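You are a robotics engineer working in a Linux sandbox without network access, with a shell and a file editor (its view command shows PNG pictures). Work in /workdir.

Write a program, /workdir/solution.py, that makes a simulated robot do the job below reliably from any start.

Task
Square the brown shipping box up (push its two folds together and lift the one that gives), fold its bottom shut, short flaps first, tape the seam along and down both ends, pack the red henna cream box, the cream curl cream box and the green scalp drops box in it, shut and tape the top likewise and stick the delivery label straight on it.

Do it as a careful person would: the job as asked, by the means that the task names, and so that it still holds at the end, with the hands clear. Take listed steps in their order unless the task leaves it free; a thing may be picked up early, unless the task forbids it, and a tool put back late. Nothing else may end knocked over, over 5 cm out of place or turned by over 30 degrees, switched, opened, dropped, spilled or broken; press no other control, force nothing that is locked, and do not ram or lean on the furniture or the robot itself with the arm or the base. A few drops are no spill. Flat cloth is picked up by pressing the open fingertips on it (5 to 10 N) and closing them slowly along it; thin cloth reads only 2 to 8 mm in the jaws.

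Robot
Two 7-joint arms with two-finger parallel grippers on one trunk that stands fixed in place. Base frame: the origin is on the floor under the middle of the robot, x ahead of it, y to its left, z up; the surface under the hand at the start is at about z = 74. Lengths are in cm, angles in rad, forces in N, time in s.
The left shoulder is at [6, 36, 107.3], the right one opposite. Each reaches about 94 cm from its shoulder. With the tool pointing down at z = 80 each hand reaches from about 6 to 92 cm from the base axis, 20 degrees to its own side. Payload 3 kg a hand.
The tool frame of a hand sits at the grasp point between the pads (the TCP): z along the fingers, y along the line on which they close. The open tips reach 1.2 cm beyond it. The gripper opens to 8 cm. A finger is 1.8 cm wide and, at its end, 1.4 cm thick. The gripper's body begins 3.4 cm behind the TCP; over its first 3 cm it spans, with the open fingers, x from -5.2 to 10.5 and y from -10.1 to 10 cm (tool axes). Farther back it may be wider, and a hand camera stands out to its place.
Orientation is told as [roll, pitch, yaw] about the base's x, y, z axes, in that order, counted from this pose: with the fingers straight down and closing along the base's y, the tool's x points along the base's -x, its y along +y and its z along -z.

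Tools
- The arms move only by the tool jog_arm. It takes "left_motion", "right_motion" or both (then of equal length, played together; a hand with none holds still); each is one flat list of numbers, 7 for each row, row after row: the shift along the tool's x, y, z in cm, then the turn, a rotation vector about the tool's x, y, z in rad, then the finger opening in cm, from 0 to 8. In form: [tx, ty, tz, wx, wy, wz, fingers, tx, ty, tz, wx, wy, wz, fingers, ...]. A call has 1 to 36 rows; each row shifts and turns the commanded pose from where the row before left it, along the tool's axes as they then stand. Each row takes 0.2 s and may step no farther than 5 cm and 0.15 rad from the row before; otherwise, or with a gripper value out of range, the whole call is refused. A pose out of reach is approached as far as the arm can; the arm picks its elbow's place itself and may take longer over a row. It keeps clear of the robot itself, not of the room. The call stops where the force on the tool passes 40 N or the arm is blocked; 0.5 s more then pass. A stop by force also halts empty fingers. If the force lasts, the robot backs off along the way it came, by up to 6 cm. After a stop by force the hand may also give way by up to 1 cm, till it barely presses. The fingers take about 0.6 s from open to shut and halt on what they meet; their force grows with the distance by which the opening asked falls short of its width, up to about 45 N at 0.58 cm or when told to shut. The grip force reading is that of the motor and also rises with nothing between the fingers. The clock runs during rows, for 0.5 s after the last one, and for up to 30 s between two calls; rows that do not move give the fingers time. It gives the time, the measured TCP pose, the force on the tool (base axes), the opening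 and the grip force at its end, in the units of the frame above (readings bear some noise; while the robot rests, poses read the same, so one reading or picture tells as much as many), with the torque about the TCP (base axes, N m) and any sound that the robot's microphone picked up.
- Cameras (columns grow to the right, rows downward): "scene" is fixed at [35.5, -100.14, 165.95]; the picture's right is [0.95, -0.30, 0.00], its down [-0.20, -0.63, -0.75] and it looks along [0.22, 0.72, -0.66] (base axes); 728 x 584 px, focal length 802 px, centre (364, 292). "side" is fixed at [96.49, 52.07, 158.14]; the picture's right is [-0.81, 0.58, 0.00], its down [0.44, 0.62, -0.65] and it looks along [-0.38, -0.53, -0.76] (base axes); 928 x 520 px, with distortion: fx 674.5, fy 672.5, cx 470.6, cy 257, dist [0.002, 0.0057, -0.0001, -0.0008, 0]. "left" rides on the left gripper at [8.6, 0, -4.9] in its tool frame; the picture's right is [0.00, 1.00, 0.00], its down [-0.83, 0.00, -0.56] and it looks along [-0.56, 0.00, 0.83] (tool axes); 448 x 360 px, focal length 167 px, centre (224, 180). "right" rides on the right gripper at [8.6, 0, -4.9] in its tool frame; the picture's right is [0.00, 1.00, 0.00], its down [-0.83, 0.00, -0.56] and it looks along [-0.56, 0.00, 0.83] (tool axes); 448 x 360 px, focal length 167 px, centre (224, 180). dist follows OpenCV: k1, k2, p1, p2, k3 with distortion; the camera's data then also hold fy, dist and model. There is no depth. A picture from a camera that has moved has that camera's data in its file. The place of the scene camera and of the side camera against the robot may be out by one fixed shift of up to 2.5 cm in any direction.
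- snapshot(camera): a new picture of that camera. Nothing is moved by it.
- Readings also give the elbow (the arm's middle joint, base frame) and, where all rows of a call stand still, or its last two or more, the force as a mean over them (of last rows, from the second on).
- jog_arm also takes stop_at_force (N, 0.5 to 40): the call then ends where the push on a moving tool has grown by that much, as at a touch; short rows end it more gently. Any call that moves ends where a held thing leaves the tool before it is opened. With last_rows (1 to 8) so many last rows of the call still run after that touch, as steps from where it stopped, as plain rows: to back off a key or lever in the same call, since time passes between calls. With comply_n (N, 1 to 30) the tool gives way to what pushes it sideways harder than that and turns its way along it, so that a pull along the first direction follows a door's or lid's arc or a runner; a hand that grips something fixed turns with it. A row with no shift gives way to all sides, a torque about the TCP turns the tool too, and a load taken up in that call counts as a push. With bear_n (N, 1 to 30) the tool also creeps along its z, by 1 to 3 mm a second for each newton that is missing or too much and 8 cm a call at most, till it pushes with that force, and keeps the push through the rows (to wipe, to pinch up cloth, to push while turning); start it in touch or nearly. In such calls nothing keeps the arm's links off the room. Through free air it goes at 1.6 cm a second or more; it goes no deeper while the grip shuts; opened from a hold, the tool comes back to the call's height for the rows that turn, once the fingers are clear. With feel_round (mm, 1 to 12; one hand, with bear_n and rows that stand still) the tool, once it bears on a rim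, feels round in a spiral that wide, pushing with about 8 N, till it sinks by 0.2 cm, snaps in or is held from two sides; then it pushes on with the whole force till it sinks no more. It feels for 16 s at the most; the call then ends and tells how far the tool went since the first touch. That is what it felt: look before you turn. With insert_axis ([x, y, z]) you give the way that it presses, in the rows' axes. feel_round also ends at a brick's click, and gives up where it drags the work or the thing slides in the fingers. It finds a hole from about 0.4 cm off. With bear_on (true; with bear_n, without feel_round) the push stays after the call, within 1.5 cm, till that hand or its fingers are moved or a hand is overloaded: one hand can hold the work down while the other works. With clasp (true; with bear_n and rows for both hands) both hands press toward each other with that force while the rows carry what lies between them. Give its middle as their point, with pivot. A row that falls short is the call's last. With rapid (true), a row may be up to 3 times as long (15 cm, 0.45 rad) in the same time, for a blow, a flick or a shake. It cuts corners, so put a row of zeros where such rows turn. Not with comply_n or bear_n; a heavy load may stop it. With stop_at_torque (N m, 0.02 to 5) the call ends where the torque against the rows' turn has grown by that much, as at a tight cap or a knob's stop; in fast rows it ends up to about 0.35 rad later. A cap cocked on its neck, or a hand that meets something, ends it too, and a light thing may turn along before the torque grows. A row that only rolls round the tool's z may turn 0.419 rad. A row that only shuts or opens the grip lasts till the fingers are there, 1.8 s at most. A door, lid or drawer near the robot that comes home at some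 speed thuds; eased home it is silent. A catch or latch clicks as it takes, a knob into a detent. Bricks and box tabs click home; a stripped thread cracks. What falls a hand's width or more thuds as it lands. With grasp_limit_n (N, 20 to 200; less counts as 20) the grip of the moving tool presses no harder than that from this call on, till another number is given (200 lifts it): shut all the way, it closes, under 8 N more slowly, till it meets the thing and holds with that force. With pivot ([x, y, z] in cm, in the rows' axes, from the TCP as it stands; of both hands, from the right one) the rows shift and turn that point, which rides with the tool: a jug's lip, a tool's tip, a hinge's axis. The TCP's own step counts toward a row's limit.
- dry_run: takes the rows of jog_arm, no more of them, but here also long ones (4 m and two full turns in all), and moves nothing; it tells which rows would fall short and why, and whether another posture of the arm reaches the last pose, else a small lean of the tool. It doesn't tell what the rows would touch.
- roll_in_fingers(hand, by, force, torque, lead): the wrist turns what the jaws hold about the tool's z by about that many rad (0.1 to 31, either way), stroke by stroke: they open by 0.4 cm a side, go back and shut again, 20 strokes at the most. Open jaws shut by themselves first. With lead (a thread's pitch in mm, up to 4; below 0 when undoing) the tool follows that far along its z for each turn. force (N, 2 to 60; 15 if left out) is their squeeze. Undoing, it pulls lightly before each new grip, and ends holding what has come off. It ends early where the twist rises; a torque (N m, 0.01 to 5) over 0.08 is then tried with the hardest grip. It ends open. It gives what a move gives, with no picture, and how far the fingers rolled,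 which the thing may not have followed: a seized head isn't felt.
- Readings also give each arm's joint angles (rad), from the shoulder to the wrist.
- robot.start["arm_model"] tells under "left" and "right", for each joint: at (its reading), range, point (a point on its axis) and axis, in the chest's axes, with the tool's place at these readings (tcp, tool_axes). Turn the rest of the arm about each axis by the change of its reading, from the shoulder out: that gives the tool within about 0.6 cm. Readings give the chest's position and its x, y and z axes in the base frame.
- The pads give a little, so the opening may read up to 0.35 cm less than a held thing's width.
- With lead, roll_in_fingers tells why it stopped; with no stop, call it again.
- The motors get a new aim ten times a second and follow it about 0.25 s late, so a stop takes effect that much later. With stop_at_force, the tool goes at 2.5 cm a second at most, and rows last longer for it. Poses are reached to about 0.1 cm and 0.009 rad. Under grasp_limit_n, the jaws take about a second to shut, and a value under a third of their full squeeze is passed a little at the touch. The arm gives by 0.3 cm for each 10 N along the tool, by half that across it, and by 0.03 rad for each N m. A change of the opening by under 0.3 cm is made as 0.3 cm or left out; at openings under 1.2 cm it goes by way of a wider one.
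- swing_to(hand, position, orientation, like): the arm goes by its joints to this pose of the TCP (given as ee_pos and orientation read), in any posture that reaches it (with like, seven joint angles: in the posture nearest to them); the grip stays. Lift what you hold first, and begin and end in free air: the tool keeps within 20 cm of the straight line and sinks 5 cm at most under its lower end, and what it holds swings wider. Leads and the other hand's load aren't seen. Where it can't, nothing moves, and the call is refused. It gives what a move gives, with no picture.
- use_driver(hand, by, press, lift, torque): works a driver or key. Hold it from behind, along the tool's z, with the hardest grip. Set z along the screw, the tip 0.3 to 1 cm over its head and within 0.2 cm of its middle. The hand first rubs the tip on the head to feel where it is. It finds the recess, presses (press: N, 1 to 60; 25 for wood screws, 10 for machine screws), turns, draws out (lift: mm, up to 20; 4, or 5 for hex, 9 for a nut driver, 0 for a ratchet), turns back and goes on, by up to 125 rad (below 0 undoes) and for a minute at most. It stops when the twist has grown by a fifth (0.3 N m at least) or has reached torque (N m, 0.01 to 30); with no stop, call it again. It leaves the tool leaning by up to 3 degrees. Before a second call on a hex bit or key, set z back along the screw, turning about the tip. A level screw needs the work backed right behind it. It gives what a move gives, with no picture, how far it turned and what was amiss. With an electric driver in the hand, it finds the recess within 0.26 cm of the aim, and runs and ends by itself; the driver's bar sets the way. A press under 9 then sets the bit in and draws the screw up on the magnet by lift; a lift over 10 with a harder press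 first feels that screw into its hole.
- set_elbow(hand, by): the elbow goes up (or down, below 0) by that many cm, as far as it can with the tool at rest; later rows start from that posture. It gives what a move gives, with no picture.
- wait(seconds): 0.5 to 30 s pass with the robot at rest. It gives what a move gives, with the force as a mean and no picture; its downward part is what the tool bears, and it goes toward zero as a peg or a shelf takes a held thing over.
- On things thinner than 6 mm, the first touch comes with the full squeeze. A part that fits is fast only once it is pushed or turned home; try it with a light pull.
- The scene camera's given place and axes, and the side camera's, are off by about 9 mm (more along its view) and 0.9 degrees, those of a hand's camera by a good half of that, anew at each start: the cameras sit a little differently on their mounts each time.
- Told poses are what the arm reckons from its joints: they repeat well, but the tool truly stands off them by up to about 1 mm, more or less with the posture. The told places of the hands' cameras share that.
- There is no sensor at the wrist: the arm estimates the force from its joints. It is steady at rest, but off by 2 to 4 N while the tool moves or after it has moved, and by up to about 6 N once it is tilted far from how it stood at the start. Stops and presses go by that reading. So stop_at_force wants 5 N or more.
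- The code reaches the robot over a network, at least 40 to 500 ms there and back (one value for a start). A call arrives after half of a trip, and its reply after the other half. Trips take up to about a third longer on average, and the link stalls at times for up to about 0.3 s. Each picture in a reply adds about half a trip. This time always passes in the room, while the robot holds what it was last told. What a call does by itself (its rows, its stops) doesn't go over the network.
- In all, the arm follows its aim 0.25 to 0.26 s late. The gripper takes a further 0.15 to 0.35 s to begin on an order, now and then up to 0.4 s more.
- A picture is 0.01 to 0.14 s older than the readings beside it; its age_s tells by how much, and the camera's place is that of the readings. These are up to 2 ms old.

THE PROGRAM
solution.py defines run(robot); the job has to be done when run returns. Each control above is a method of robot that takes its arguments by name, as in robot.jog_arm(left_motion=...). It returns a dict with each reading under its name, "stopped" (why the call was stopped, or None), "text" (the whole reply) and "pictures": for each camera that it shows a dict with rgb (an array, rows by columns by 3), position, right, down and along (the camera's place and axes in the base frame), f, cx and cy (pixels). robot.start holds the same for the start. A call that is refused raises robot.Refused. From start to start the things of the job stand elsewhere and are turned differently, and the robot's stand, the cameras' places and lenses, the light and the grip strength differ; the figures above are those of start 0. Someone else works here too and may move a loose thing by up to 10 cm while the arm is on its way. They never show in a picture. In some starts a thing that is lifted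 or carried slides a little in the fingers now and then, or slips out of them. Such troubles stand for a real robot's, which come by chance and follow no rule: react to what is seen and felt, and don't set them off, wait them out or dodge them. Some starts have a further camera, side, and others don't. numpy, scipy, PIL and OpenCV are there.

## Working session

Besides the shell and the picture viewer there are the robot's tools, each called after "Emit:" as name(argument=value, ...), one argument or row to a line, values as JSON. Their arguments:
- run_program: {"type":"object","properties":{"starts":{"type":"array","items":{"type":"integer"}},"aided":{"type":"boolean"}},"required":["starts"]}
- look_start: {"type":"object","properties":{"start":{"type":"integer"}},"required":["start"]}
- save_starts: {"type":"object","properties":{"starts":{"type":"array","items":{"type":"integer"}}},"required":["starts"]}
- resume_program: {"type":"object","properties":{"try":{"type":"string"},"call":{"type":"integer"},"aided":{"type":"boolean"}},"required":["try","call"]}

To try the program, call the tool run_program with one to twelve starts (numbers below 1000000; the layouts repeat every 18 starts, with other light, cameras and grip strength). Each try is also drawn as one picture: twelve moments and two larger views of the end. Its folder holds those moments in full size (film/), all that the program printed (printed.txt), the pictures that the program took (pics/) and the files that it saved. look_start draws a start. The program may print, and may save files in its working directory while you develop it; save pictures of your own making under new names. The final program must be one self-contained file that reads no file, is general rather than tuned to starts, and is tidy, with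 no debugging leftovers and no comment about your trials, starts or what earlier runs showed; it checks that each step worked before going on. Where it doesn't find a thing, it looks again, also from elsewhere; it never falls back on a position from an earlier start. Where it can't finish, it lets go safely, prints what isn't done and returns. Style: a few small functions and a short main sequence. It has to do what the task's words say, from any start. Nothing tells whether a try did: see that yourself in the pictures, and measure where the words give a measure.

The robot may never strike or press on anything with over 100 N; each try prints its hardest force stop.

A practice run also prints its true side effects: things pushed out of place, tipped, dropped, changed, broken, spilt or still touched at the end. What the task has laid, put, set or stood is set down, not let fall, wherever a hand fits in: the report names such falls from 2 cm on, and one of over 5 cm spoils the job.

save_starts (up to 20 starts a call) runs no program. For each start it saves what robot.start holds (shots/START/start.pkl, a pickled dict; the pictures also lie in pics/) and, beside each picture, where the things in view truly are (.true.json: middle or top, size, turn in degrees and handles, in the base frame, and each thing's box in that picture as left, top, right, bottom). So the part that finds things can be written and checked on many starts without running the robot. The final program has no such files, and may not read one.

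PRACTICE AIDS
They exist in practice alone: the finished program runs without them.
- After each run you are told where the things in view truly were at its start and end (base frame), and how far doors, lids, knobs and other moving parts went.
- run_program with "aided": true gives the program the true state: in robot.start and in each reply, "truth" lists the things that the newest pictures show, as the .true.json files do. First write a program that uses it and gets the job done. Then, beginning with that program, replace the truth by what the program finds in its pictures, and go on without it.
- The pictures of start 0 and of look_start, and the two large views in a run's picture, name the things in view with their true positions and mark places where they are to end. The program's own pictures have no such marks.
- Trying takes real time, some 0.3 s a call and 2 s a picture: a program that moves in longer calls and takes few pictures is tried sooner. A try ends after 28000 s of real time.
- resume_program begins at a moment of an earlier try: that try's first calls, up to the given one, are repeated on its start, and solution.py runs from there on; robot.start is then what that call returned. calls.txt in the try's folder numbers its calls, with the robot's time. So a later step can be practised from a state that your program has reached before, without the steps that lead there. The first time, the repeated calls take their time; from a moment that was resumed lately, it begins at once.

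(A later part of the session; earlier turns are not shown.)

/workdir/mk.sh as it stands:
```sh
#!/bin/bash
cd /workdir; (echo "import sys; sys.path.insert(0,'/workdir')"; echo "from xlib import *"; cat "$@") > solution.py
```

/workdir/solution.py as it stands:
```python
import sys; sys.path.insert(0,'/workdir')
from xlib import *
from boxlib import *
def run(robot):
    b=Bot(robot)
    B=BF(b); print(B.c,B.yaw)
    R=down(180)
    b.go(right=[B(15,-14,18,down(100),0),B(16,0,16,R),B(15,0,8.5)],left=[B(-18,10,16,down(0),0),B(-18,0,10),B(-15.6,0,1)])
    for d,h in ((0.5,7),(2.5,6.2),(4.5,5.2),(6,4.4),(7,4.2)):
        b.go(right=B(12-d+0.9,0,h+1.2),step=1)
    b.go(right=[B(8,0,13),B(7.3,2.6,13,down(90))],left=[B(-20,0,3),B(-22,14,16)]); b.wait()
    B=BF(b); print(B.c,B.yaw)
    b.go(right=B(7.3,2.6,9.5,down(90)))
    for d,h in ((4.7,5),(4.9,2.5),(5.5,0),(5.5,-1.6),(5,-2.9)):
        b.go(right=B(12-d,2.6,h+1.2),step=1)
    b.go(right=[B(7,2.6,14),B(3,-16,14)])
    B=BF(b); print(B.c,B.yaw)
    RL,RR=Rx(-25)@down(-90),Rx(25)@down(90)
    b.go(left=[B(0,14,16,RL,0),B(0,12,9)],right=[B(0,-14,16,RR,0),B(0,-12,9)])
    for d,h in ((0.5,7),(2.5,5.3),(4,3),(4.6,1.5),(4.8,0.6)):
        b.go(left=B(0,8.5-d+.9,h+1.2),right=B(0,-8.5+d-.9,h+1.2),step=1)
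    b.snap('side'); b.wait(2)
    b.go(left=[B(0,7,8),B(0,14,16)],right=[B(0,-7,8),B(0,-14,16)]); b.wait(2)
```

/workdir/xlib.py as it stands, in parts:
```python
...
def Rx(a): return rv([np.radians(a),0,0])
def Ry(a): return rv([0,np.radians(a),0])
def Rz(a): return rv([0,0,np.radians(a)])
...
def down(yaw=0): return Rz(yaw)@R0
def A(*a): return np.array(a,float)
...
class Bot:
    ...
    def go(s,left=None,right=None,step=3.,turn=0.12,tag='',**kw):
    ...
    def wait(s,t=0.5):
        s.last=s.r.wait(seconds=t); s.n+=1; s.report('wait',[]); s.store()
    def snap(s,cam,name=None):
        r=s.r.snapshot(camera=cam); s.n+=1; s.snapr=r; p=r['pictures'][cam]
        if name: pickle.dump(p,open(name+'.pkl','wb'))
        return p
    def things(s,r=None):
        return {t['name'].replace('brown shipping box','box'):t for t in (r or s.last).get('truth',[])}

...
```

Emit:
resume_program(
  try="017_start5",
  call=69,
  aided=true,
)

```text
start 5: the program crashed; ended at 176 s after 18 calls; force stops 1, the hardest at 53 N; side effects: order carton back bottom is still touched; order carton front bottom is still touched; picture: runs/019_start5/film.png
truly, at the start (base frame, cm): brown shipping box middle [61.1, -17.3, 74.2], turned -90.0 degrees; red henna cream box middle [50.0, 9.5, 75.8], turned 6.0 degrees; brown shipping box inside top [56.6, -17.3, 82.8], turned -90.0 degrees; cream curl cream box middle [69.6, 15.2, 75.9], turned 118.0 degrees; green scalp drops box middle [64.3, 30.7, 75.8], turned 115.0 degrees; delivery label middle [85.9, 1.9, 81.5], turned -88.0 degrees; brown shipping box left bottom flap middle [52.0, -13.9, 74.9], turned to 0.0 degrees (shut 90.0, open 0.0); brown shipping box front bottom flap middle [51.7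, -17.4, 74.2], turned to 0.0 degrees (shut 90.0, open 0.0); brown shipping box left wall middle [61.0, -13.8, 74.9], turned to 2.0 degrees (shut 90.0, open 0.0); brown shipping box back bottom flap middle [51.8, -34.4, 75.2], turned to 0.0 degrees (shut 90.0, open 0.0); brown shipping box left top flap middle [70.0, -13.7, 74.9], turned to 0.0 degrees (shut 90.0, open 0.0); brown shipping box back wall middle [61.2, -34.3, 75.2], turned to 178.0 degrees (shut 90.0, open 0.0); brown shipping box front top flap middle [70.5, -17.2, 74.2], turned to 0.0 degrees (shut 90.0, open 0.0); brown shipping box right bottom flap middle [52.2, -37.9, 74.5], turned to -0.0 degrees (shut 90.0, open 0.0); brown shipping box right wall middle [61.2, -37.8, 74.5], turned to 2.0 degrees (shut 90.0, open 0.0); brown shipping box back top flap middle [70.6, -34.2, 75.2], turned to 0.0 degrees (shut 90.0, open 0.0)
truly, at the end (base frame, cm): brown shipping box middle [55.5, -14.5, 87.6], turned -22.0 degrees; red henna cream box middle [41.7, 13.4, 75.8], turned -53.0 degrees; brown shipping box inside top [58.7, -6.5, 92.1], turned -22.0 degrees; cream curl cream box middle [69.6, 15.2, 75.9], turned 118.0 degrees; green scalp drops box middle [64.3, 30.7, 75.8], turned 115.0 degrees; delivery label middle [85.9, 1.9, 81.5], turned -88.0 degrees; brown shipping box front bottom flap middle [55.6, -14.2, 97.0], turned to 4.1 degrees (shut 90.0, open 0.0); brown shipping box back bottom flap middle [62.3, 1.3, 97.0], turned to 1.6 degrees (shut 90.0, open 0.0); brown shipping box back wall middle [62.3, 1.4, 87.7], turned to 91.7 degrees (shut 90.0, open 0.0); brown shipping box right bottom flap middle [67.8, -10.0, 95.7], turned to 37.8 degrees (shut 90.0, open 0.0); brown shipping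 box left bottom flap middle [51.5, -3.7, 93.1], turned to 80.1 degrees (shut 90.0, open 0.0); brown shipping box right wall middle [70.2, -11.1, 87.6], turned to 88.3 degrees (shut 90.0, open 0.0); brown shipping box left wall middle [47.6, -2.0, 87.6], turned to 88.3 degrees (shut 90.0, open 0.0); brown shipping box front top flap middle [55.5, -14.5, 78.3], turned to 0.2 degrees (shut 90.0, open 0.0); brown shipping box back top flap middle [62.3, 1.3, 78.3], turned to 1.4 degrees (shut 90.0, open 0.0); brown shipping box right top flap middle [70.2, -11.1, 78.7], turned to -0.1 degrees (shut 90.0, open 0.0)
truly, parts that move: brown shipping box left bottom flap turns from 90 (shut) to 0 (open) degrees: 0 at the start, 0 to 85.5 on the way, 80.1 at the end; brown shipping box front bottom flap turns from 90 (shut) to 0 (open) degrees: 0 at the start, -1.2 to 4.1 on the way, 4.1 at the end; brown shipping box left wall turns from 90 (shut) to 0 (open) degrees: 2 at the start, 2 to 88.3 on the way, 88.3 at the end; brown shipping box back bottom flap turns from 90 (shut) to 0 (open) degrees: 0 at the start, -3.7 to 1.7 on the way, 1.6 at the end; brown shipping box left top flap turns from 90 (shut) to 0 (open) degrees: 0 at the start, 0 to 0.1 on the way, 0.1 at the end; brown shipping box back wall turns from 90 (shut) to 0 (open) degrees: 178 at the start, 91.7 to 178 on the way, 91.7 at the end; brown shipping box front top flap turns from 90 (shut) to 0 (open) degrees: 0 at the start, 0 to 1.6 on the way, 0.2 at the end; brown shipping box right bottom flap turns from 90 (shut) to 0 (open) degrees: -0 at the start, -1.3 to 77.3 on the way, 37.8 at the end
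resumed state at call 69
[56.95564796 -5.46043764 92.65      ] -25.0
#70  |l 42.7,1.2,93.6 e -0.1,0.1,0 a0 F -1,-2,3 g0.0 |r 70.6,-11.7,101.1 e 0,0.1,0 a0 F -0,1,0 g0.0  || W=88 bb=-4 lb=86 B 53.3,-13.3,87.6 y-25 t90
#71  |r 68.2,-10.6,100.8 e 0,0.1,-0.1 a0 F 1,0,-0 g0.0  || W=88 bb=-4 lb=85 B 52.4,-13.0,87.6 y-24 t90
#72  |r 66.4,-9.9,100.0 e 0,0,0 a0 F 2,-1,-0 g0.0  || W=88 bb=-4 lb=85 rb=6 B 51.1,-12.5,87.6 y-24 t90
#73  |r 64.7,-9.0,99.1 e 0.1,0,0 a1 F 4,-1,3 g0.0  || W=88 bb=-4 lb=85 rb=25 B 51.1,-12.5,87.6 y-24 t90
#74  |r 63.3,-8.3,98.5 e 0.1,0,0.2 a0 F 3,-1,3 g0.0  || W=88 bb=-4 lb=85 rb=40 B 51.1,-12.5,87.6 y-24 t90
#75  |r 62.4,-8.0,98.1 e 0.1,-0.1,0 a0 F 6,-1,1 g0.0  || W=88 bb=-4 lb=73 rb=49 B 51.0,-12.5,87.6 y-25 t90
#76  |l 43.0,16.6,108.7 e 0.1,0.1,0 a0 F -0,-2,2 g0.0 |r 64.7,-6.1,105.6 e 0,0.1,-0.1 a0 F 1,1,-1 g0.0  || W=87 bb=-4 lb=73 rb=22 B 49.9,-11.8,87.6 y-24 t90
#77 wait  || W=87 bb=-4 lb=73 rb=22 B 49.9,-11.8,87.6 y-24 t90
[53.41827196 -3.89783179 92.65      ] -24.0
#78  |r 61.1,-4.4,102.1 e -0.1,0.1,0 a0 F 1,2,1 g0.0  || W=87 bb=-4 lb=73 rb=22 B 49.9,-11.8,87.6 y-24 t90
#79  |r 61.1,-4.5,98.7 e 0,0,-0.1 a0 F 0,1,1 g0.0  || W=87 bb=-4 lb=73 rb=21 B 49.9,-11.9,87.6 y-24 t90
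#80  |r 60.9,-4.3,96.5 e 0,0.1,0.2 a0 F 0,2,4 g0.0  || W=87 bb=-4 bt=2 lb=73 rb=31 B 50.8,-12.2,88.2 y-24 t90
#81  |r 60.4,-4.1,94.0 e -0.1,0.1,0.2 a0 F -1,0,5 g0.0  || W=87 bb=-4 ft=2 lb=73 rb=62 B 52.3,-13.1,89.4 y-24 t90
#82  |r 60.4,-4.2,92.4 e 0,0,0.1 a0 F 0,1,2 g0.0  || W=88 bb=-4 lb=80 rb=68 B 54.7,-14.5,87.6 y-21 t90
#83  |r 60.8,-4.3,91.0 e -0.1,0.1,0.1 a0 F -2,2,3 g0.0  || W=88 bb=-4 lb=80 rb=77 B 55.4,-14.7,87.6 y-22 t90
#84  |r 49.6,-19.7,106.7 e 0,0,0.1 a0 F -0,1,-1 g0.0  || W=88 bb=-4 lb=80 rb=38 B 55.4,-14.8,87.6 y-22 t90
[58.64034703 -6.77985966 92.65      ] -22.0
#85  |l 63.1,4.3,101.7 e 0,0,0 a0 F 0,-2,2 g0.0 |r 54.2,-17.8,101.7 e 0,0.1,0 a0 F -1,2,1 g0.0  || W=88 bb=-4 lb=80 rb=38 B 55.4,-14.8,87.6 y-22 t90
#86  |l 62.4,2.4,101.0 e 0.5,0.9,0.1 a1 F 6,15,2 g0.0 |r 55.3,-15.6,100.9 e 0,-0.6,0 a1 F -8,-18,4 g0.0  || W=88 bb=2 fb=4 lb=80 rb=38 B 55.4,-14.8,87.6 y-22 t90
#87  |l 62.8,2.6,100.1 e 1.6,3.0,1.0 a2 F -0,2,0 g0.0 |r 55.8,-15.7,99.8 e -0.3,-2.5,0.7 a2 F -1,-1,1 g1.0 stopped in row 3 (right hand): F passed its limit at 53 N (the readings are from after the stop) || W=88 bb=2 fb=4 lb=80 rb=38 B 55.5,-14.5,87.6 y-22 t90
force stop
```

```bash
cd /workdir
cat > boxlib.py <<'E'
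from kin import *
class BF:
    """standing box frame from truth: x along the length, z up, origin at the centre of the upper rim"""
    def __init__(s,b,yaw0=0):
        T=b.things(); s.T=T
        if 'box' not in T: b.snap('side'); T=b.things(b.snapr)
        t=T['box']; y=t['yaw']; f=A(*t['centre']); i=A(*T['box inside']['top']); n=Rz(y)@A(0,1,0); n*=np.sign((i-f)@n)
        s.yaw=(y-yaw0+90)%180-90+yaw0; s.c=f+n*8.65+A(0,0,5.05); s.R=Rz(s.yaw)
        if 'box back wall' in T: s.c=(f+A(*T['box back wall']['centre']))/2+A(0,0,5.05)
    def __call__(s,x,y,z,R=None,g=None): return (s.c+s.R@A(x,y,z),None if R is None else s.R@R,g)
def shorts(b,B,sk=0):
    lean=8
    def P(sg,d,h,v):
        R=Ry(sg*lean)@down(90); tip=A(sg*(12.2-d)+sk*v,v,h)
        return B(*(tip+R@A(0,-sg*5.4,-1.2)),R,8)
    b.go(left=[P(-1,-3,16,2.6),P(-1,-2,7,2.6)],right=[P(1,-3,16,2.6),P(1,-2,7,2.6)])
    for d,h in ((0.3,7),(3,5.8),(4.8,4),(5.7,2),(5.9,0),(5.5,-1.8),(5.0,-3.2)):
        b.go(left=P(-1,d,h,2.6),right=P(1,d,h,2.6),step=1)
    b.wait(1)
    b.go(left=[P(-1,5,3,2.6),P(-1,2,13,2.6)],right=[P(1,5,3,2.6),P(1,2,13,2.6)])
def longs(b,B):
    RL,RR=Rx(-25)@down(-90),Rx(25)@down(90)
    b.go(left=[B(-8,14,16,down(0),0),B(0,14,16,RL,0),B(0,12,9)],right=[B(12,-10,16,RR,0),B(0,-14,16,RR,0),B(0,-12,9)])
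    for d,h in ((0.5,7),(2.5,5.3),(4,3),(4.6,1.5),(4.8,0.6)):
        b.go(left=B(0,8.5-d+.9,h+1.2),right=B(0,-8.5+d-.9,h+1.2),step=1)
    b.snap('side'); b.wait(2)
    b.go(left=[B(0,7,8),B(0,14,16)],right=[B(0,-7,8),B(0,-14,16)]); b.wait(2)
E
cat > e1.py <<'E'
from boxlib import *
def run(robot):
    b=Bot(robot); b.n=32
    b.go(left=[(A(62,0,104),down(-25))],right=(A(55,-45,110),))
    b.go(left=(A(62,0,99.3),),step=1)
    b.go(left=[(None,None,3)]*3+[(A(62,0,111),None,3),(A(45,10,112),down(0))])
    B=BF(b); print(B.c,B.yaw)
    shorts(b,B,0.25)
    B=BF(b); print(B.c,B.yaw)
    longs(b,B)
E
./mk.sh e1.py
```

```text
(no output)
```

Emit:
resume_program(
  try="013_start5",
  call=32,
  aided=true,
)

```text
start 5: the program crashed; ended at 107 s after 16 calls; force stops 1, the hardest at 51 N; side effects: order carton back bottom is still touched; order carton front bottom is still touched; picture: runs/020_start5/film.png
truly, at the start (base frame, cm): brown shipping box middle [61.1, -17.3, 74.2], turned -90.0 degrees; red henna cream box middle [50.0, 9.5, 75.8], turned 6.0 degrees; brown shipping box inside top [56.6, -17.3, 82.8], turned -90.0 degrees; cream curl cream box middle [69.6, 15.2, 75.9], turned 118.0 degrees; green scalp drops box middle [64.3, 30.7, 75.8], turned 115.0 degrees; delivery label middle [85.9, 1.9, 81.5], turned -88.0 degrees; brown shipping box left bottom flap middle [52.0, -13.9, 74.9], turned to 0.0 degrees (shut 90.0, open 0.0); brown shipping box front bottom flap middle [51.7, -17.4, 74.2], turned to 0.0 degrees (shut 90.0, open 0.0); brown shipping box left wall middle [61.0, -13.8, 74.9], turned to 2.0 degrees (shut 90.0, open 0.0); brown shipping box back bottom flap middle [51.8, -34.4, 75.2], turned to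 0.0 degrees (shut 90.0, open 0.0); brown shipping box left top flap middle [70.0, -13.7, 74.9], turned to 0.0 degrees (shut 90.0, open 0.0); brown shipping box back wall middle [61.2, -34.3, 75.2], turned to 178.0 degrees (shut 90.0, open 0.0); brown shipping box front top flap middle [70.5, -17.2, 74.2], turned to 0.0 degrees (shut 90.0, open 0.0); brown shipping box right bottom flap middle [52.2, -37.9, 74.5], turned to -0.0 degrees (shut 90.0, open 0.0); brown shipping box right wall middle [61.2, -37.8, 74.5], turned to 2.0 degrees (shut 90.0, open 0.0); brown shipping box back top flap middle [70.6, -34.2, 75.2], turned to 0.0 degrees (shut 90.0, open 0.0)
truly, at the end (base frame, cm): brown shipping box middle [53.4, -14.9, 87.6], turned -23.0 degrees; red henna cream box middle [41.7, 13.4, 75.8], turned -53.0 degrees; brown shipping box inside top [56.8, -6.9, 92.1], turned -23.0 degrees; cream curl cream box middle [69.6, 15.2, 75.9], turned 118.0 degrees; green scalp drops box middle [64.3, 30.7, 75.8], turned 115.0 degrees; delivery label middle [85.9, 1.9, 81.5], turned -88.0 degrees; brown shipping box front bottom flap middle [53.5, -14.6, 97.0], turned to 5.0 degrees (shut 90.0, open 0.0); brown shipping box back bottom flap middle [60.1, 0.5, 97.0], turned to 7.9 degrees (shut 90.0, open 0.0); brown shipping box back wall middle [60.3, 1.0, 87.6], turned to 90.6 degrees (shut 90.0, open 0.0); brown shipping box right bottom flap middle [64.2, -10.1, 93.3], turned to 77.0 degrees (shut 90.0, open 0.0); brown shipping box left bottom flap middle [49.3, -3.8, 93.9], turned to 68.8 degrees (shut 90.0, open 0.0); brown shipping box right wall middle [68.1, -11.7, 87.6], turned to 89.4 degrees (shut 90.0, open 0.0); brown shipping box left wall middle [45.6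, -2.2, 87.6], turned to 89.4 degrees (shut 90.0, open 0.0); brown shipping box front top flap middle [53.3, -15.0, 78.3], turned to -1.1 degrees (shut 90.0, open 0.0); brown shipping box back top flap middle [60.2, 0.8, 78.3], turned to 2.2 degrees (shut 90.0, open 0.0); brown shipping box right top flap middle [68.0, -11.7, 78.7], turned to -0.0 degrees (shut 90.0, open 0.0)
truly, parts that move: brown shipping box left bottom flap turns from 90 (shut) to 0 (open) degrees: 0 at the start, 0 to 123.4 on the way, 68.8 at the end; brown shipping box front bottom flap turns from 90 (shut) to 0 (open) degrees: 0 at the start, -11.6 to 6 on the way, 5 at the end; brown shipping box left wall turns from 90 (shut) to 0 (open) degrees: 2 at the start, 2 to 89.7 on the way, 89.4 at the end; brown shipping box back bottom flap turns from 90 (shut) to 0 (open) degrees: 0 at the start, -11.8 to 7.9 on the way, 7.9 at the end; brown shipping box left top flap turns from 90 (shut) to 0 (open) degrees: 0 at the start, 0 to 0 on the way, -0 at the end; brown shipping box back wall turns from 90 (shut) to 0 (open) degrees: 178 at the start, 90.3 to 178 on the way, 90.6 at the end; brown shipping box front top flap turns from 90 (shut) to 0 (open) degrees: 0 at the start, -1.3 to 1.6 on the way, -1.1 at the end; brown shipping box right bottom flap turns from 90 (shut) to 0 (open) degrees: -0 at the start, -0 to 137.7 on the way, 77 at the end
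03.9 e 0,0,-0.1 a0 F -0,-1,-1 g0.3 |r 55.0,-45.0,110.0 e 0,0,0 a0 F -0,1,-0 g5.0  || W=76 bb=-8 fb=-5 lb=29 B 51.6,-12.7,89.9 y-25 t81
#34  |l 62.0,0,99.3 e 0,0,0 a0 F 0,1,2 g0.3  || W=76 fb=-6 lb=29 B 51.1,-13.5,87.7 y-25 t90
#35  |l 45.0,10.0,111.9 e 0,0,-0.1 a0 F -1,-2,2 g3.0  || W=76 bb=-4 fb=-6 lb=29 B 51.1,-13.6,87.6 y-25 t90
[56.5  -6.8  92.65] -25.0
#36  |l 40.3,3.6,100.0 e 0,-0.1,-0.1 a0 F 1,-2,1 g8.0 |r 76.0,-13.1,100.0 e -0.1,-0.1,-0.1 a0 F 1,-0,0 g8.0  || W=76 bb=-4 fb=-6 lb=29 B 51.1,-13.6,87.6 y-25 t90
#37  |l 42.5,2.6,100.0 e 0,0,-0.1 a0 F 1,-0,0 g8.0 |r 73.9,-12.1,100.1 e -0.1,-0.1,0 a0 F 1,0,-0 g8.0  || W=76 bb=-4 fb=-6 lb=29 B 50.6,-13.4,87.6 y-24 t90
#38  |l 44.8,1.4,98.8 e -0.1,-0.1,-0.1 a0 F -5,2,3 g8.0 |r 71.5,-11.0,99.1 e 0,-0.1,0.2 a0 F 4,-1,3 g8.0  || W=77 bb=-4 fb=-8 ft=2 lb=37 rb=14 B 49.9,-13.2,87.6 y-24 t90
#39  |l 46.5,0.7,97.3 e 0,0,0.2 a1 F -3,0,7 g8.0 |r 69.8,-10.2,97.4 e -0.1,0,0.3 a0 F 2,-2,4 g8.0  || W=81 bb=-5 fb=-9 lb=53 rb=40 B 50.8,-13.9,87.6 y-25 t90
#40  |l 47.5,0.3,95.8 e 0.2,-0.1,0.7 a2 F -1,2,14 g8.0 |r 69.0,-9.8,95.6 e -0.1,0,0.5 a1 F -2,-1,10 g8.0  || W=83 bb=-9 fb=-11 lb=65 rb=60 B 51.3,-14.3,87.6 y-25 t90
#41  |l 48.0,0.2,94.4 e 0.6,-0.1,1.3 a3 F 9,2,23 g8.0 |r 68.7,-9.7,94.1 e -0.2,0,1.0 a2 F -6,-2,20 g8.0  || W=85 bb=-12 fb=-12 lb=76 rb=76 B 51.9,-14.6,87.6 y-25 t90
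#42  |l 47.4,0.3,91.7 e 0.2,-0.1,0.4 a1 F 4,-1,8 g8.0 |r 69.1,-9.9,91.5 e -0.1,0,0.2 a1 F 0,-0,6 g8.0  || W=88 bb=-6 lb=105 rb=117 B 52.4,-15.1,87.6 y-23 t90
#43  |l 46.8,0.6,90.1 e 0.1,-0.1,0.2 a1 F 0,-2,7 g8.0 |r 69.5,-10.0,90.1 e -0.2,0.1,0.2 a0 F -2,1,5 g8.0  || W=87 bb=-6 lb=123 rb=137 B 52.3,-15.0,87.6 y-23 t90
#44 wait  || W=87 bb=-6 lb=123 rb=138 B 52.3,-15.0,87.6 y-23 t90
#45  |l 43.9,1.9,106.1 e 0,-0.1,0 a0 F 0,-2,-0 g8.0 |r 72.4,-11.5,106.1 e 0,-0.1,0 a0 F 0,1,-1 g8.0  || W=88 bb=-6 lb=69 rb=93 B 53.0,-15.4,87.6 y-23 t90
[56.7  -7.55 92.65] -23.0
#46  |l 61.4,3.4,101.7 e 0,-0.1,0.1 a0 F 0,-1,2 g0.0 |r 51.9,-18.7,101.7 e -0.1,-0.1,0 a0 F -1,1,0 g0.0  || W=88 bb=-6 lb=69 rb=93 B 53.0,-15.4,87.6 y-23 t90
#47  |l 60.5,1.0,100.9 e 0.3,0.3,0.1 a0 F 4,9,3 g0.0 |r 53.1,-16.0,100.8 e -0.2,-0.3,0 a1 F -5,-7,1 g0.0  || W=90 bb=7 fb=6 lb=69 rb=77 B 53.2,-15.4,87.6 y-23 t90
#48  |l 61.0,1.3,100.0 e 1.6,2.5,0.8 a1 F -2,3,0 g0.0 |r 53.5,-15.9,99.6 e -0.5,-2.0,0.5 a1 F -4,-2,1 g0.0 stopped in row 3 (right hand): F passed its limit at 51 N (the readings are from after the stop) || W=89 bb=8 bt=2 fb=5 lb=69 rb=77 B 53.4,-14.9,87.6 y-23 t90
force stop
```

```bash
cd /workdir
cat >> boxlib.py <<'E'
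def LP(B,sg,x,d,h,lean=35,g=8):
    """inner finger's leading corner d inward of the crease of the long flap at side sg, h over the rim"""
    R=Rx(-sg*lean)@down(0 if sg>0 else 180); tip=A(x,sg*(8.7-d),h)
    n=R[:,1]*np.sign(R[1,1])*-sg
    return B(*(tip-n*(g/2+1.4)-R[:,2]*1.2),R,g)
def longs(b,B):
    b.go(left=[B(-8,2.6,14,down(0),8),B(0,2.4,14,down(-90),8),B(0,2.4,5)],right=[B(16,-10,16,down(120)),LP(B,-1,6,-4,14),LP(B,-1,6,-2.5,7)])
    b.go(left=B(0,2.6,0.9),step=1)
    for d,h in ((0.3,7),(2.5,6.3),(4.3,5)):
        b.go(right=LP(B,-1,6,d,h),step=1)
    b.snap('side')
    b.go(left=[B(0,3,13),B(-6,14,16,down(0)),LP(B,1,-6.5,-4,14,g=3),LP(B,1,-6.5,-2.5,7,g=3)])
    for d,h in ((5.2,3.5),(5.8,1.5),(6,0.3)):
        b.go(right=LP(B,-1,6.5,d,h,25),step=1)
    for d,h,l in ((0.3,7,35),(2.5,6.3,30),(4.5,5,20),(6,2.5,10),(7,0.3,0)):
        b.go(left=LP(B,1,-6.5,d,h,l,3),step=1)
    b.snap('side')
    b.go(left=B(-6.5,0,1.4,down(0),3),step=1)
    b.go(right=[LP(B,-1,6.5,5,3,25),B(12,-20,14,down(150))]); b.wait(1)
    b.snap('side'); b.wait(.5)
E
cat > e1.py <<'E'
from boxlib import *
def run(robot):
    b=Bot(robot)
    B=BF(b); print(B.c,B.yaw)
    longs(b,B)
E
./mk.sh e1.py
```

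```text
(no output)
```

Emit:
resume_program(
  try="020_start5",
  call=45,
  aided=true,
)

```text
start 5: the program crashed; ended at 126 s after 14 calls; force stops 1, the hardest at 48 N; side effects: order carton back bottom is still touched; order carton front bottom is still touched; picture: runs/021_start5/film.png
truly, at the start (base frame, cm): brown shipping box middle [61.1, -17.3, 74.2], turned -90.0 degrees; red henna cream box middle [50.0, 9.5, 75.8], turned 6.0 degrees; brown shipping box inside top [56.6, -17.3, 82.8], turned -90.0 degrees; cream curl cream box middle [69.6, 15.2, 75.9], turned 118.0 degrees; green scalp drops box middle [64.3, 30.7, 75.8], turned 115.0 degrees; delivery label middle [85.9, 1.9, 81.5], turned -88.0 degrees; brown shipping box left bottom flap middle [52.0, -13.9, 74.9], turned to 0.0 degrees (shut 90.0, open 0.0); brown shipping box front bottom flap middle [51.7, -17.4, 74.2], turned to 0.0 degrees (shut 90.0, open 0.0); brown shipping box left wall middle [61.0, -13.8, 74.9], turned to 2.0 degrees (shut 90.0, open 0.0); brown shipping box back bottom flap middle [51.8, -34.4, 75.2], turned to 0.0 degrees (shut 90.0, open 0.0); brown shipping box left top flap middle [70.0, -13.7, 74.9], turned to 0.0 degrees (shut 90.0, open 0.0); brown shipping box back wall middle [61.2, -34.3, 75.2], turned to 178.0 degrees (shut 90.0, open 0.0); brown shipping box front top flap middle [70.5, -17.2, 74.2], turned to 0.0 degrees (shut 90.0, open 0.0); brown shipping box right bottom flap middle [52.2, -37.9, 74.5], turned to -0.0 degrees (shut 90.0, open 0.0); brown shipping box right wall middle [61.2, -37.8, 74.5], turned to 2.0 degrees (shut 90.0, open 0.0); brown shipping box back top flap middle [70.6, -34.2, 75.2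], turned to 0.0 degrees (shut 90.0, open 0.0)
truly, at the end (base frame, cm): brown shipping box middle [61.5, -14.6, 87.6], turned 20.0 degrees; red henna cream box middle [41.7, 13.4, 75.8], turned -53.0 degrees; brown shipping box inside top [58.6, -6.4, 92.2], turned 20.0 degrees; delivery label middle [85.9, 1.9, 81.5], turned -88.0 degrees; brown shipping box back bottom flap middle [56.2, 0.3, 96.9], turned to 20.0 degrees (shut 90.0, open 0.0); brown shipping box front bottom flap middle [61.1, -13.3, 96.8], turned to 18.9 degrees (shut 90.0, open 0.0); brown shipping box left bottom flap middle [51.1, -9.1, 92.9], turned to 82.6 degrees (shut 90.0, open 0.0); brown shipping box right bottom flap middle [66.0, -3.7, 92.9], turned to 82.9 degrees (shut 90.0, open 0.0); brown shipping box front top flap middle [61.5, -14.5, 78.3], turned to 0.1 degrees (shut 90.0, open 0.0); brown shipping box left wall middle [47.1, -10.5, 87.7], turned to 89.9 degrees (shut 90.0, open 0.0); brown shipping box right wall middle [70.0, -2.2, 87.7], turned to 89.9 degrees (shut 90.0, open 0.0); brown shipping box left top flap middle [47.1, -10.4, 78.7], turned to 0.0 degrees (shut 90.0, open 0.0); brown shipping box right top flap middle [70.0, -2.2, 78.7], turned to -0.0 degrees (shut 90.0, open 0.0); label feeder middle [88.5, 2.0, 77.7], turned -88.0 degrees
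truly, parts that move: brown shipping box left bottom flap turns from 90 (shut) to 0 (open) degrees: 0 at the start, 0 to 123.4 on the way, 82.6 at the end; brown shipping box front bottom flap turns from 90 (shut) to 0 (open) degrees: 0 at the start, -11.6 to 30 on the way, 18.9 at the end; brown shipping box left wall turns from 90 (shut) to 0 (open) degrees: 2 at the start, 2 to 89.9 on the way, 89.9 at the end; brown shipping box back bottom flap turns from 90 (shut) to 0 (open) degrees: 0 at the start, -11.8 to 20 on the way, 20 at the end; brown shipping box left top flap turns from 90 (shut) to 0 (open) degrees: 0 at the start, 0 to 0 on the way, 0 at the end; brown shipping box back wall turns from 90 (shut) to 0 (open) degrees: 178 at the start, 90 to 178 on the way, 90.1 at the end; brown shipping box front top flap turns from 90 (shut) to 0 (open) degrees: 0 at the start, -12.2 to 1.6 on the way, 0.1 at the end; brown shipping box right bottom flap turns from 90 (shut) to 0 (open) degrees: -0 at the start, -0 to 137.7 on the way, 82.9 at the end
resumed state at call 45
[56.7  -7.55 92.65] -23.0
#46  |l 57.6,-5.4,97.7 e 0,-0.1,0 a0 F 0,-2,2 g8.0 |r 55.7,-25.0,97.6 e -0.2,-0.1,0 a0 F -2,1,1 g8.0  || W=88 bb=-6 lb=69 rb=93 B 53.0,-15.4,87.6 y-23 t90
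#47  |l 57.8,-5.2,94.0 e 0.1,-0.1,0.4 a1 F -1,-0,8 g8.0  || W=88 bb=-6 lb=89 rb=88 B 52.9,-15.3,87.6 y-23 t90
#48  |r 56.8,-22.4,97.5 e -0.1,-0.1,0 a0 F -1,0,1 g8.0  || W=88 bb=-6 lb=89 rb=88 B 52.9,-15.3,87.6 y-23 t90
#49  |r 57.6,-20.5,97.1 e -0.2,-0.2,0.2 a1 F -4,-2,6 g8.0  || W=88 bt=6 fb=11 lb=89 rb=88 B 53.2,-14.5,87.6 y-23 t90
#50  |r 58.4,-18.8,96.0 e -0.1,-0.2,0.5 a1 F -2,-2,8 g8.0  || W=88 bt=6 fb=29 lb=89 rb=88 B 53.2,-14.4,87.6 y-23 t90
#52  |l 56.3,8.0,98.9 e 0,-0.1,0 a0 F -2,-1,1 g3.0  || W=88 bb=-4 bt=6 fb=30 lb=88 rb=88 B 53.3,-14.4,87.6 y-23 t90
#53  |r 59.1,-18.5,95.5 e -0.1,-0.2,0.5 a1 F -3,-2,11 g8.0  || W=88 bt=3 fb=26 ft=-3 lb=88 rb=80 B 54.5,-13.1,87.6 y-19 t90
#54  |r 59.4,-18.1,94.5 e 0,-0.4,1.6 a3 F -6,-7,29 g8.0  || W=88 bt=6 fb=26 ft=-7 lb=88 rb=80 B 54.7,-12.6,87.6 y-19 t90
#55  |r 59.6,-18.0,93.6 e 0.1,-0.4,1.8 a4 F -7,-8,32 g8.0  || W=88 bb=2 bt=4 fb=26 ft=-12 lb=88 rb=80 B 54.9,-12.1,87.5 y-19 t90
#56  |l 55.3,6.5,99.1 e 0.1,0.9,0.1 a0 F -8,22,7 g2.9  || W=90 bb=14 fb=18 ft=-11 lb=83 rb=81 B 55.1,-12.6,87.8 y-17 t90
#57  |l 54.5,4.6,98.9 e 0.2,1.0,0.4 a1 F -10,28,14 g2.8  || W=90 bb=18 fb=18 ft=-8 lb=82 rb=82 B 55.4,-13.8,87.6 y-11 t90
#58  |l 54.0,2.5,99.0 e 0.4,0.8,1.2 a1 F -3,22,27 g2.9  || W=90 bb=20 fb=19 ft=-3 lb=82 rb=82 B 59.5,-14.7,87.6 y8 t90
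#59  |l 53.7,2.1,98.2 e 0.8,1.8,2.3 a8 F -6,5,4 g3.0 stopped in row 3 (left hand): F passed its limit at 48 N (the readings are from after the stop) || W=90 bb=20 fb=19 lb=83 rb=83 B 61.5,-14.5,87.6 y20 t90
force stop
```

```bash
cd /workdir
cat >> boxlib.py <<'E'
def longs(b,B):
    b.go(left=[B(-8,2.6,16,down(0),0),B(0,2.4,16,down(-90),0)],right=[B(16,-10,16,down(120)),B(22,2.4,14,Ry(55)@down(180))])
    b.snap('right')
    b.go(left=B(0,-2.6,2),right=[LP(B,-1,7,-6,14),LP(B,-1,7,-2.5,7)]) if 0 else None
    b.go(left=[B(0,-2.5,15),B(0,-2.5,1)],right=(None,))
E
cat >> boxlib.py <<'E'
def longs(b,B):
    b.go(left=[B(-8,2.6,16,down(0),0),B(0,2.5,16,down(90),0)],right=[B(16,-10,16,down(120)),B(24,2.4,16,Ry(55)@down(180))])
    b.snap('right')
    b.go(left=B(0,2.5,0),right=[B(24,-12,16,Ry(20)@down(180))])
    b.go(left=B(0,2.5,-5),stop_at_force=12); b.wait()
    b.snap('side'); b.snap('scene'); b.wait()
E
cat > e1.py <<'E'
from boxlib import *
def run(robot):
    b=Bot(robot)
    B=BF(b); print(B.c,B.yaw)
    b.go(left=[B(-8,2.6,16,down(0),0),B(0,-2.5,16,down(-90),0)],right=[B(16,-10,16,down(120)),B(24,-2,17,Ry(55)@down(180))])
    b.snap('right')
    b.go(left=B(0,-2.5,0),right=[B(24,-12,16,Ry(20)@down(180))])
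    b.go(left=B(0,-2.5,-5),stop_at_force=12); b.wait()
    b.snap('side'); b.wait()
E
./mk.sh e1.py
```

```text
(no output)
```

```bash
cd /workdir; python3 - <<'E'
s=open('boxlib.py').read()
s=s[:s.index('def longs')]+s[s.index('def LP'):]
s=s[:s.index('def longs')]
s+='''def longs(b,B):
    b.go(left=[B(-8,4,14,down(0),8),B(0,4.2,14,down(-90),8),B(0,4.2,5)],right=[B(16,-10,16,down(120)),LP(B,-1,6,-4,14),LP(B,-1,6,-2.5,7)])
    b.go(left=B(0,4.2,0.9),step=1)
    for d,h in ((0.3,7),(3,6.5),(5,5.5),(6.3,4.3),(7,3)):
        b.go(right=LP(B,-1,6,d,h),step=1)
    b.snap('right')
    b.go(left=[B(0,4.4,13),B(-6,14,16,down(0)),LP(B,1,-6.5,-4,14,g=3),LP(B,1,-6.5,-2.5,7,g=3)])
    for d,h in ((7,1.5),(6.5,0.3)):
        b.go(right=LP(B,-1,6.5,d,h,25),step=1)
    for d,h,l in ((0.3,7,35),(2.5,6.3,30),(4.5,5,20),(6,2.5,10),(7,0.3,0)):
        b.go(left=LP(B,1,-6.5,d,h,l,3),step=1)
    b.snap('side')
    b.go(left=B(-6.5,0,1.4,down(0),3),step=1)
    b.go(right=[LP(B,-1,6.5,5,3,25),B(12,-20,14,down(150))]); b.wait(1)
    b.snap('side'); b.wait(.5)
'''
open('boxlib.py','w').write(s)
E
cat > e1.py <<'E'
from boxlib import *
def run(robot):
    b=Bot(robot)
    B=BF(b); print(B.c,B.yaw)
    longs(b,B)
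E
./mk.sh e1.py
```

```text
(no output)
```

Emit:
resume_program(
  try="020_start5",
  call=45,
  aided=true,
)

```text
start 5: the program crashed; ended at 97 s after 0 calls; force stops 0; side effects: none; picture: runs/022_start5/film.png
truly, at the start (base frame, cm): brown shipping box middle [61.1, -17.3, 74.2], turned -90.0 degrees; red henna cream box middle [50.0, 9.5, 75.8], turned 6.0 degrees; brown shipping box inside top [56.6, -17.3, 82.8], turned -90.0 degrees; cream curl cream box middle [69.6, 15.2, 75.9], turned 118.0 degrees; green scalp drops box middle [64.3, 30.7, 75.8], turned 115.0 degrees; delivery label middle [85.9, 1.9, 81.5], turned -88.0 degrees; brown shipping box left bottom flap middle [52.0, -13.9, 74.9], turned to 0.0 degrees (shut 90.0, open 0.0); brown shipping box front bottom flap middle [51.7, -17.4, 74.2], turned to 0.0 degrees (shut 90.0, open 0.0); brown shipping box left wall middle [61.0, -13.8, 74.9], turned to 2.0 degrees (shut 90.0, open 0.0); brown shipping box back bottom flap middle [51.8, -34.4, 75.2], turned to 0.0 degrees (shut 90.0, open 0.0); brown shipping box left top flap middle [70.0, -13.7, 74.9], turned to 0.0 degrees (shut 90.0, open 0.0); brown shipping box back wall middle [61.2, -34.3, 75.2], turned to 178.0 degrees (shut 90.0, open 0.0); brown shipping box front top flap middle [70.5, -17.2, 74.2], turned to 0.0 degrees (shut 90.0, open 0.0); brown shipping box right bottom flap middle [52.2, -37.9, 74.5], turned to -0.0 degrees (shut 90.0, open 0.0); brown shipping box right wall middle [61.2, -37.8, 74.5], turned to 2.0 degrees (shut 90.0, open 0.0); brown shipping box back top flap middle [70.6, -34.2, 75.2], turned to 0.0 degrees (shut 90.0, open 0.0)
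truly, at the end (base frame, cm): brown shipping box middle [53.0, -15.4, 87.6], turned -23.0 degrees; red henna cream box middle [41.7, 13.4, 75.8], turned -53.0 degrees; brown shipping box inside top [56.4, -7.4, 92.1], turned -23.0 degrees; cream curl cream box middle [69.6, 15.2, 75.9], turned 118.0 degrees; delivery label middle [85.9, 1.9, 81.5], turned -88.0 degrees; brown shipping box left bottom flap middle [49.1, -4.5, 93.9], turned to 68.6 degrees (shut 90.0, open 0.0); brown shipping box right bottom flap middle [64.0, -10.4, 92.1], turned to 93.2 degrees (shut 90.0, open 0.0); brown shipping box right wall middle [67.9, -12.3, 87.6], turned to 87.7 degrees (shut 90.0, open 0.0); brown shipping box back bottom flap middle [60.6, 0.8, 97.0], turned to -6.4 degrees (shut 90.0, open 0.0); brown shipping box left wall middle [45.5, -2.8, 87.6], turned to 87.7 degrees (shut 90.0, open 0.0); brown shipping box front bottom flap middle [53.0, -15.5, 97.0], turned to -1.3 degrees (shut 90.0, open 0.0); brown shipping box back wall middle [60.4, 0.3, 87.6], turned to 92.3 degrees (shut 90.0, open 0.0); brown shipping box right top flap middle [67.9, -12.3, 78.7], turned to -0.0 degrees (shut 90.0, open 0.0); brown shipping box left top flap middle [45.5, -2.8, 78.7], turned to -0.0 degrees (shut 90.0, open 0.0); brown shipping box back top flap middle [60.4, 0.3, 78.3], turned to -0.2 degrees (shut 90.0, open 0.0); brown shipping box front top flap middle [53.1, -15.3, 78.3], turned to 1.3 degrees (shut 90.0, open 0.0)
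truly, parts that move: brown shipping box left bottom flap turns from 90 (shut) to 0 (open) degrees: 0 at the start, 0 to 68.6 on the way, 68.6 at the end; brown shipping box front bottom flap turns from 90 (shut) to 0 (open) degrees: 0 at the start, -1.3 to 0 on the way, -1.3 at the end; brown shipping box left wall turns from 90 (shut) to 0 (open) degrees: 2 at the start, 2 to 87.7 on the way, 87.7 at the end; brown shipping box back bottom flap turns from 90 (shut) to 0 (open) degrees: 0 at the start, -6.4 to 0 on the way, -6.4 at the end; brown shipping box left top flap turns from 90 (shut) to 0 (open) degrees: 0 at the start, 0 to 0 on the way, -0 at the end; brown shipping box back wall turns from 90 (shut) to 0 (open) degrees: 178 at the start, 92.3 to 178 on the way, 92.3 at the end; brown shipping box front top flap turns from 90 (shut) to 0 (open) degrees: 0 at the start, 0 to 1.3 on the way, 1.3 at the end; brown shipping box right bottom flap turns from 90 (shut) to 0 (open) degrees: -0 at the start, -0 to 93.2 on the way, 93.2 at the end
resumed state at call 45
Traceback (most recent call last):
  File "solution.py", line 6, in run
    B=BF(b); print(B.c,B.yaw)
  File "/workdir/boxlib.py", line 7, in __init__
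    t=T['box']; y=t['yaw']; f=A(*t['centre']); i=A(*T['box inside']['top']); n=Rz(y)@A(0,1,0); n*=np.sign((i-f)@n)
                                                    ~^^^^^^^^^^^^^^
KeyError: 'box inside'
```

```bash
cd /workdir; python3 - <<'E'
s=open('boxlib.py').read()
a=s.index("        T=b.things(); s.T=T"); e=s.index("    def __call__")
s=s[:a]+'''        T=dict(b.things())
        for cam in ('side','scene',None):
            if 'box' in T and ('box back wall' in T or 'box inside' in T): break
            b.snap(cam); T.update(b.things(b.snapr))
        s.T=T; t=T['box']; y=t['yaw']; f=A(*t['centre'])
        s.yaw=(y-yaw0+90)%180-90+yaw0; s.R=Rz(s.yaw)
        if 'box back wall' in T: s.c=(f+A(*T['box back wall']['centre']))/2+A(0,0,5.05)
        else: n=Rz(y)@A(0,1,0); n*=np.sign((A(*T['box inside']['top'])-f)@n); s.c=f+n*8.65+A(0,0,5.05)
'''+s[e:]
open('boxlib.py','w').write(s)
E
```

```text
(no output)
```

Emit:
resume_program(
  try="020_start5",
  call=45,
  aided=true,
)

```text
start 5: the program ran to its end; ended at 137 s after 22 calls; force stops 0; side effects: order carton back bottom is still touched; order carton front bottom is still touched; picture: runs/023_start5/film.png
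truly, at the start (base frame, cm): brown shipping box middle [61.1, -17.3, 74.2], turned -90.0 degrees; red henna cream box middle [50.0, 9.5, 75.8], turned 6.0 degrees; brown shipping box inside top [56.6, -17.3, 82.8], turned -90.0 degrees; cream curl cream box middle [69.6, 15.2, 75.9], turned 118.0 degrees; green scalp drops box middle [64.3, 30.7, 75.8], turned 115.0 degrees; delivery label middle [85.9, 1.9, 81.5], turned -88.0 degrees; brown shipping box left bottom flap middle [52.0, -13.9, 74.9], turned to 0.0 degrees (shut 90.0, open 0.0); brown shipping box front bottom flap middle [51.7, -17.4, 74.2], turned to 0.0 degrees (shut 90.0, open 0.0); brown shipping box left wall middle [61.0, -13.8, 74.9], turned to 2.0 degrees (shut 90.0, open 0.0); brown shipping box back bottom flap middle [51.8, -34.4, 75.2], turned to 0.0 degrees (shut 90.0, open 0.0); brown shipping box left top flap middle [70.0, -13.7, 74.9], turned to 0.0 degrees (shut 90.0, open 0.0); brown shipping box back wall middle [61.2, -34.3, 75.2], turned to 178.0 degrees (shut 90.0, open 0.0); brown shipping box front top flap middle [70.5, -17.2, 74.2], turned to 0.0 degrees (shut 90.0, open 0.0); brown shipping box right bottom flap middle [52.2, -37.9, 74.5], turned to -0.0 degrees (shut 90.0, open 0.0); brown shipping box right wall middle [61.2, -37.8, 74.5], turned to 2.0 degrees (shut 90.0, open 0.0); brown shipping box back top flap middle [70.6, -34.2, 75.2], turned to 0.0 degrees (shut 90.0, open 0.0)
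truly, at the end (base frame, cm): brown shipping box middle [53.9, -17.0, 87.6], turned -13.0 degrees; red henna cream box middle [41.7, 13.4, 75.8], turned -53.0 degrees; brown shipping box inside top [55.9, -8.6, 92.1], turned -13.0 degrees; cream curl cream box middle [69.6, 15.2, 75.9], turned 118.0 degrees; green scalp drops box middle [64.3, 30.7, 75.8], turned 115.0 degrees; delivery label middle [85.9, 1.9, 81.5], turned -88.0 degrees; brown shipping box left bottom flap middle [48.5, -7.0, 92.3], turned to 89.7 degrees (shut 90.0, open 0.0); brown shipping box back bottom flap middle [57.5, -4.5, 92.8], turned to 88.9 degrees (shut 90.0, open 0.0); brown shipping box front bottom flap middle [54.9, -12.8, 92.8], turned to 88.8 degrees (shut 90.0, open 0.0); brown shipping box left wall middle [44.4, -5.8, 87.6], turned to 87.7 degrees (shut 90.0, open 0.0); brown shipping box back wall middle [58.5, -0.3, 87.6], turned to 92.3 degrees (shut 90.0, open 0.0); brown shipping box right bottom flap middle [63.9, -10.3, 92.3], turned to 90.0 degrees (shut 90.0, open 0.0); brown shipping box left top flap middle [44.4, -5.8, 78.6], turned to 0.0 degrees (shut 90.0, open 0.0); brown shipping box back top flap middle [58.5, -0.2, 78.3], turned to -0.2 degrees (shut 90.0, open 0.0); brown shipping box right wall middle [68.1, -11.4, 87.6], turned to 87.7 degrees (shut 90.0, open 0.0); brown shipping box front top flap middle [54.0, -16.7, 78.3], turned to 4.7 degrees (shut 90.0, open 0.0)
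truly, parts that move: brown shipping box left bottom flap turns from 90 (shut) to 0 (open) degrees: 0 at the start, 0 to 90.9 on the way, 89.7 at the end; brown shipping box front bottom flap turns from 90 (shut) to 0 (open) degrees: 0 at the start, -1.3 to 90.3 on the way, 88.8 at the end; brown shipping box left wall turns from 90 (shut) to 0 (open) degrees: 2 at the start, 2 to 87.9 on the way, 87.7 at the end; brown shipping box back bottom flap turns from 90 (shut) to 0 (open) degrees: 0 at the start, -6.4 to 89.7 on the way, 88.9 at the end; brown shipping box left top flap turns from 90 (shut) to 0 (open) degrees: 0 at the start, 0 to 0 on the way, 0 at the end; brown shipping box back wall turns from 90 (shut) to 0 (open) degrees: 178 at the start, 92.1 to 178 on the way, 92.3 at the end; brown shipping box front top flap turns from 90 (shut) to 0 (open) degrees: 0 at the start, -1.9 to 7.7 on the way, 4.7 at the end; brown shipping box right bottom flap turns from 90 (shut) to 0 (open) degrees: -0 at the start, -0 to 93.2 on the way, 90 at the end
resumed state at call 45
[56.7  -7.55 92.65] -23.0
#46  |l 58.3,-3.8,97.7 e -0.1,-0.1,0 a0 F 0,-2,2 g8.0 |r 55.7,-24.9,97.5 e -0.1,0,0 a0 F -1,1,1 g8.0  || W=88 bb=-6 lb=69 rb=93 B 53.0,-15.4,87.6 y-23 t90
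#47  |l 58.4,-3.7,93.7 e 0,-0.1,0.1 a0 F -2,-1,4 g8.0  || W=88 bb=-6 lb=90 rb=90 B 52.9,-15.3,87.6 y-23 t90
#48  |r 56.8,-22.4,97.5 e -0.1,-0.1,0 a0 F -3,1,1 g8.0  || W=88 bb=-6 lb=91 rb=91 B 53.0,-15.3,87.6 y-23 t90
#49  |r 57.9,-20.1,97.2 e -0.1,-0.2,0.2 a1 F -3,-2,4 g8.0  || W=88 bt=5 fb=11 lb=91 rb=91 B 53.6,-14.2,87.6 y-21 t90
#50  |r 58.7,-18.2,96.4 e -0.1,-0.2,0.4 a1 F -3,-2,9 g8.0  || W=88 bt=6 fb=27 ft=-2 lb=90 rb=90 B 53.8,-13.9,87.6 y-21 t90
#51  |r 59.2,-16.9,95.3 e -0.1,-0.1,0.4 a1 F -4,0,11 g8.0  || W=88 bt=6 fb=43 lb=90 rb=90 B 53.7,-14.0,87.6 y-21 t90
#52  |r 59.4,-16.5,94.6 e -0.1,-0.3,1.1 a2 F -8,-5,23 g8.0  || W=88 bb=-2 bt=5 fb=49 lb=91 rb=91 B 53.7,-14.1,87.6 y-21 t90
#54  |l 56.3,8.1,98.8 e 0,-0.1,-0.1 a0 F -1,-2,2 g3.0  || W=88 bb=-4 bt=3 fb=62 ft=2 lb=89 rb=91 B 53.6,-14.5,87.6 y-21 t90
#55  |r 59.8,-16.6,93.2 e -0.1,0,0.3 a0 F -4,4,8 g8.0  || W=88 bb=-4 fb=79 ft=4 lb=90 rb=89 B 53.7,-15.1,87.7 y-21 t90
#56  |r 59.6,-17.0,92.2 e -0.1,0.1,0.5 a1 F -3,2,11 g8.0  || W=88 bb=-4 fb=90 ft=7 lb=90 rb=90 B 53.6,-15.7,87.6 y-21 t90
#57  |l 55.2,5.6,98.9 e 0,0,-0.1 a0 F -2,1,2 g3.0  || W=88 fb=90 ft=7 lb=90 rb=90 B 53.6,-15.8,87.6 y-20 t90
#58  |l 54.5,3.6,98.7 e 0.1,0.1,0.2 a1 F -0,5,7 g3.0  || W=88 bb=16 fb=90 ft=8 lb=90 rb=90 B 53.5,-15.9,87.6 y-20 t90
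#59  |l 53.8,1.7,98.1 e 0.2,0,0.3 a1 F 4,-1,8 g3.0  || W=88 bb=38 fb=90 ft=7 lb=90 rb=90 B 53.6,-15.8,87.6 y-20 t90
#60  |l 53.1,0.1,96.1 e 0.1,-0.2,0.3 a1 F 2,-3,6 g3.0  || W=88 bb=65 fb=90 ft=7 lb=90 rb=90 B 53.6,-15.8,87.6 y-20 t90
#61  |l 52.7,-0.8,94.3 e 0.2,0,0.1 a1 F 3,2,5 g3.0  || W=88 bb=88 fb=90 ft=8 lb=90 rb=90 B 53.6,-15.9,87.6 y-20 t90
#63  |l 50.8,-5.1,94.1 e 0.1,-0.1,0.1 a0 F 1,2,5 g3.0  || W=88 bb=90 fb=90 ft=4 lb=90 rb=90 B 53.9,-16.9,87.6 y-13 t90
#64  |r 59.9,-30.8,106.6 e -0.1,-0.1,0 a0 F 0,0,-2 g8.0  || W=88 bb=89 fb=89 ft=5 lb=90 rb=90 B 53.9,-17.0,87.6 y-13 t90
#65 wait  || W=88 bb=89 fb=89 ft=5 lb=90 rb=90 B 53.9,-17.0,87.6 y-13 t90
#67 wait  || W=88 bb=89 fb=89 ft=5 lb=90 rb=90 B 53.9,-17.0,87.6 y-13 t90
```

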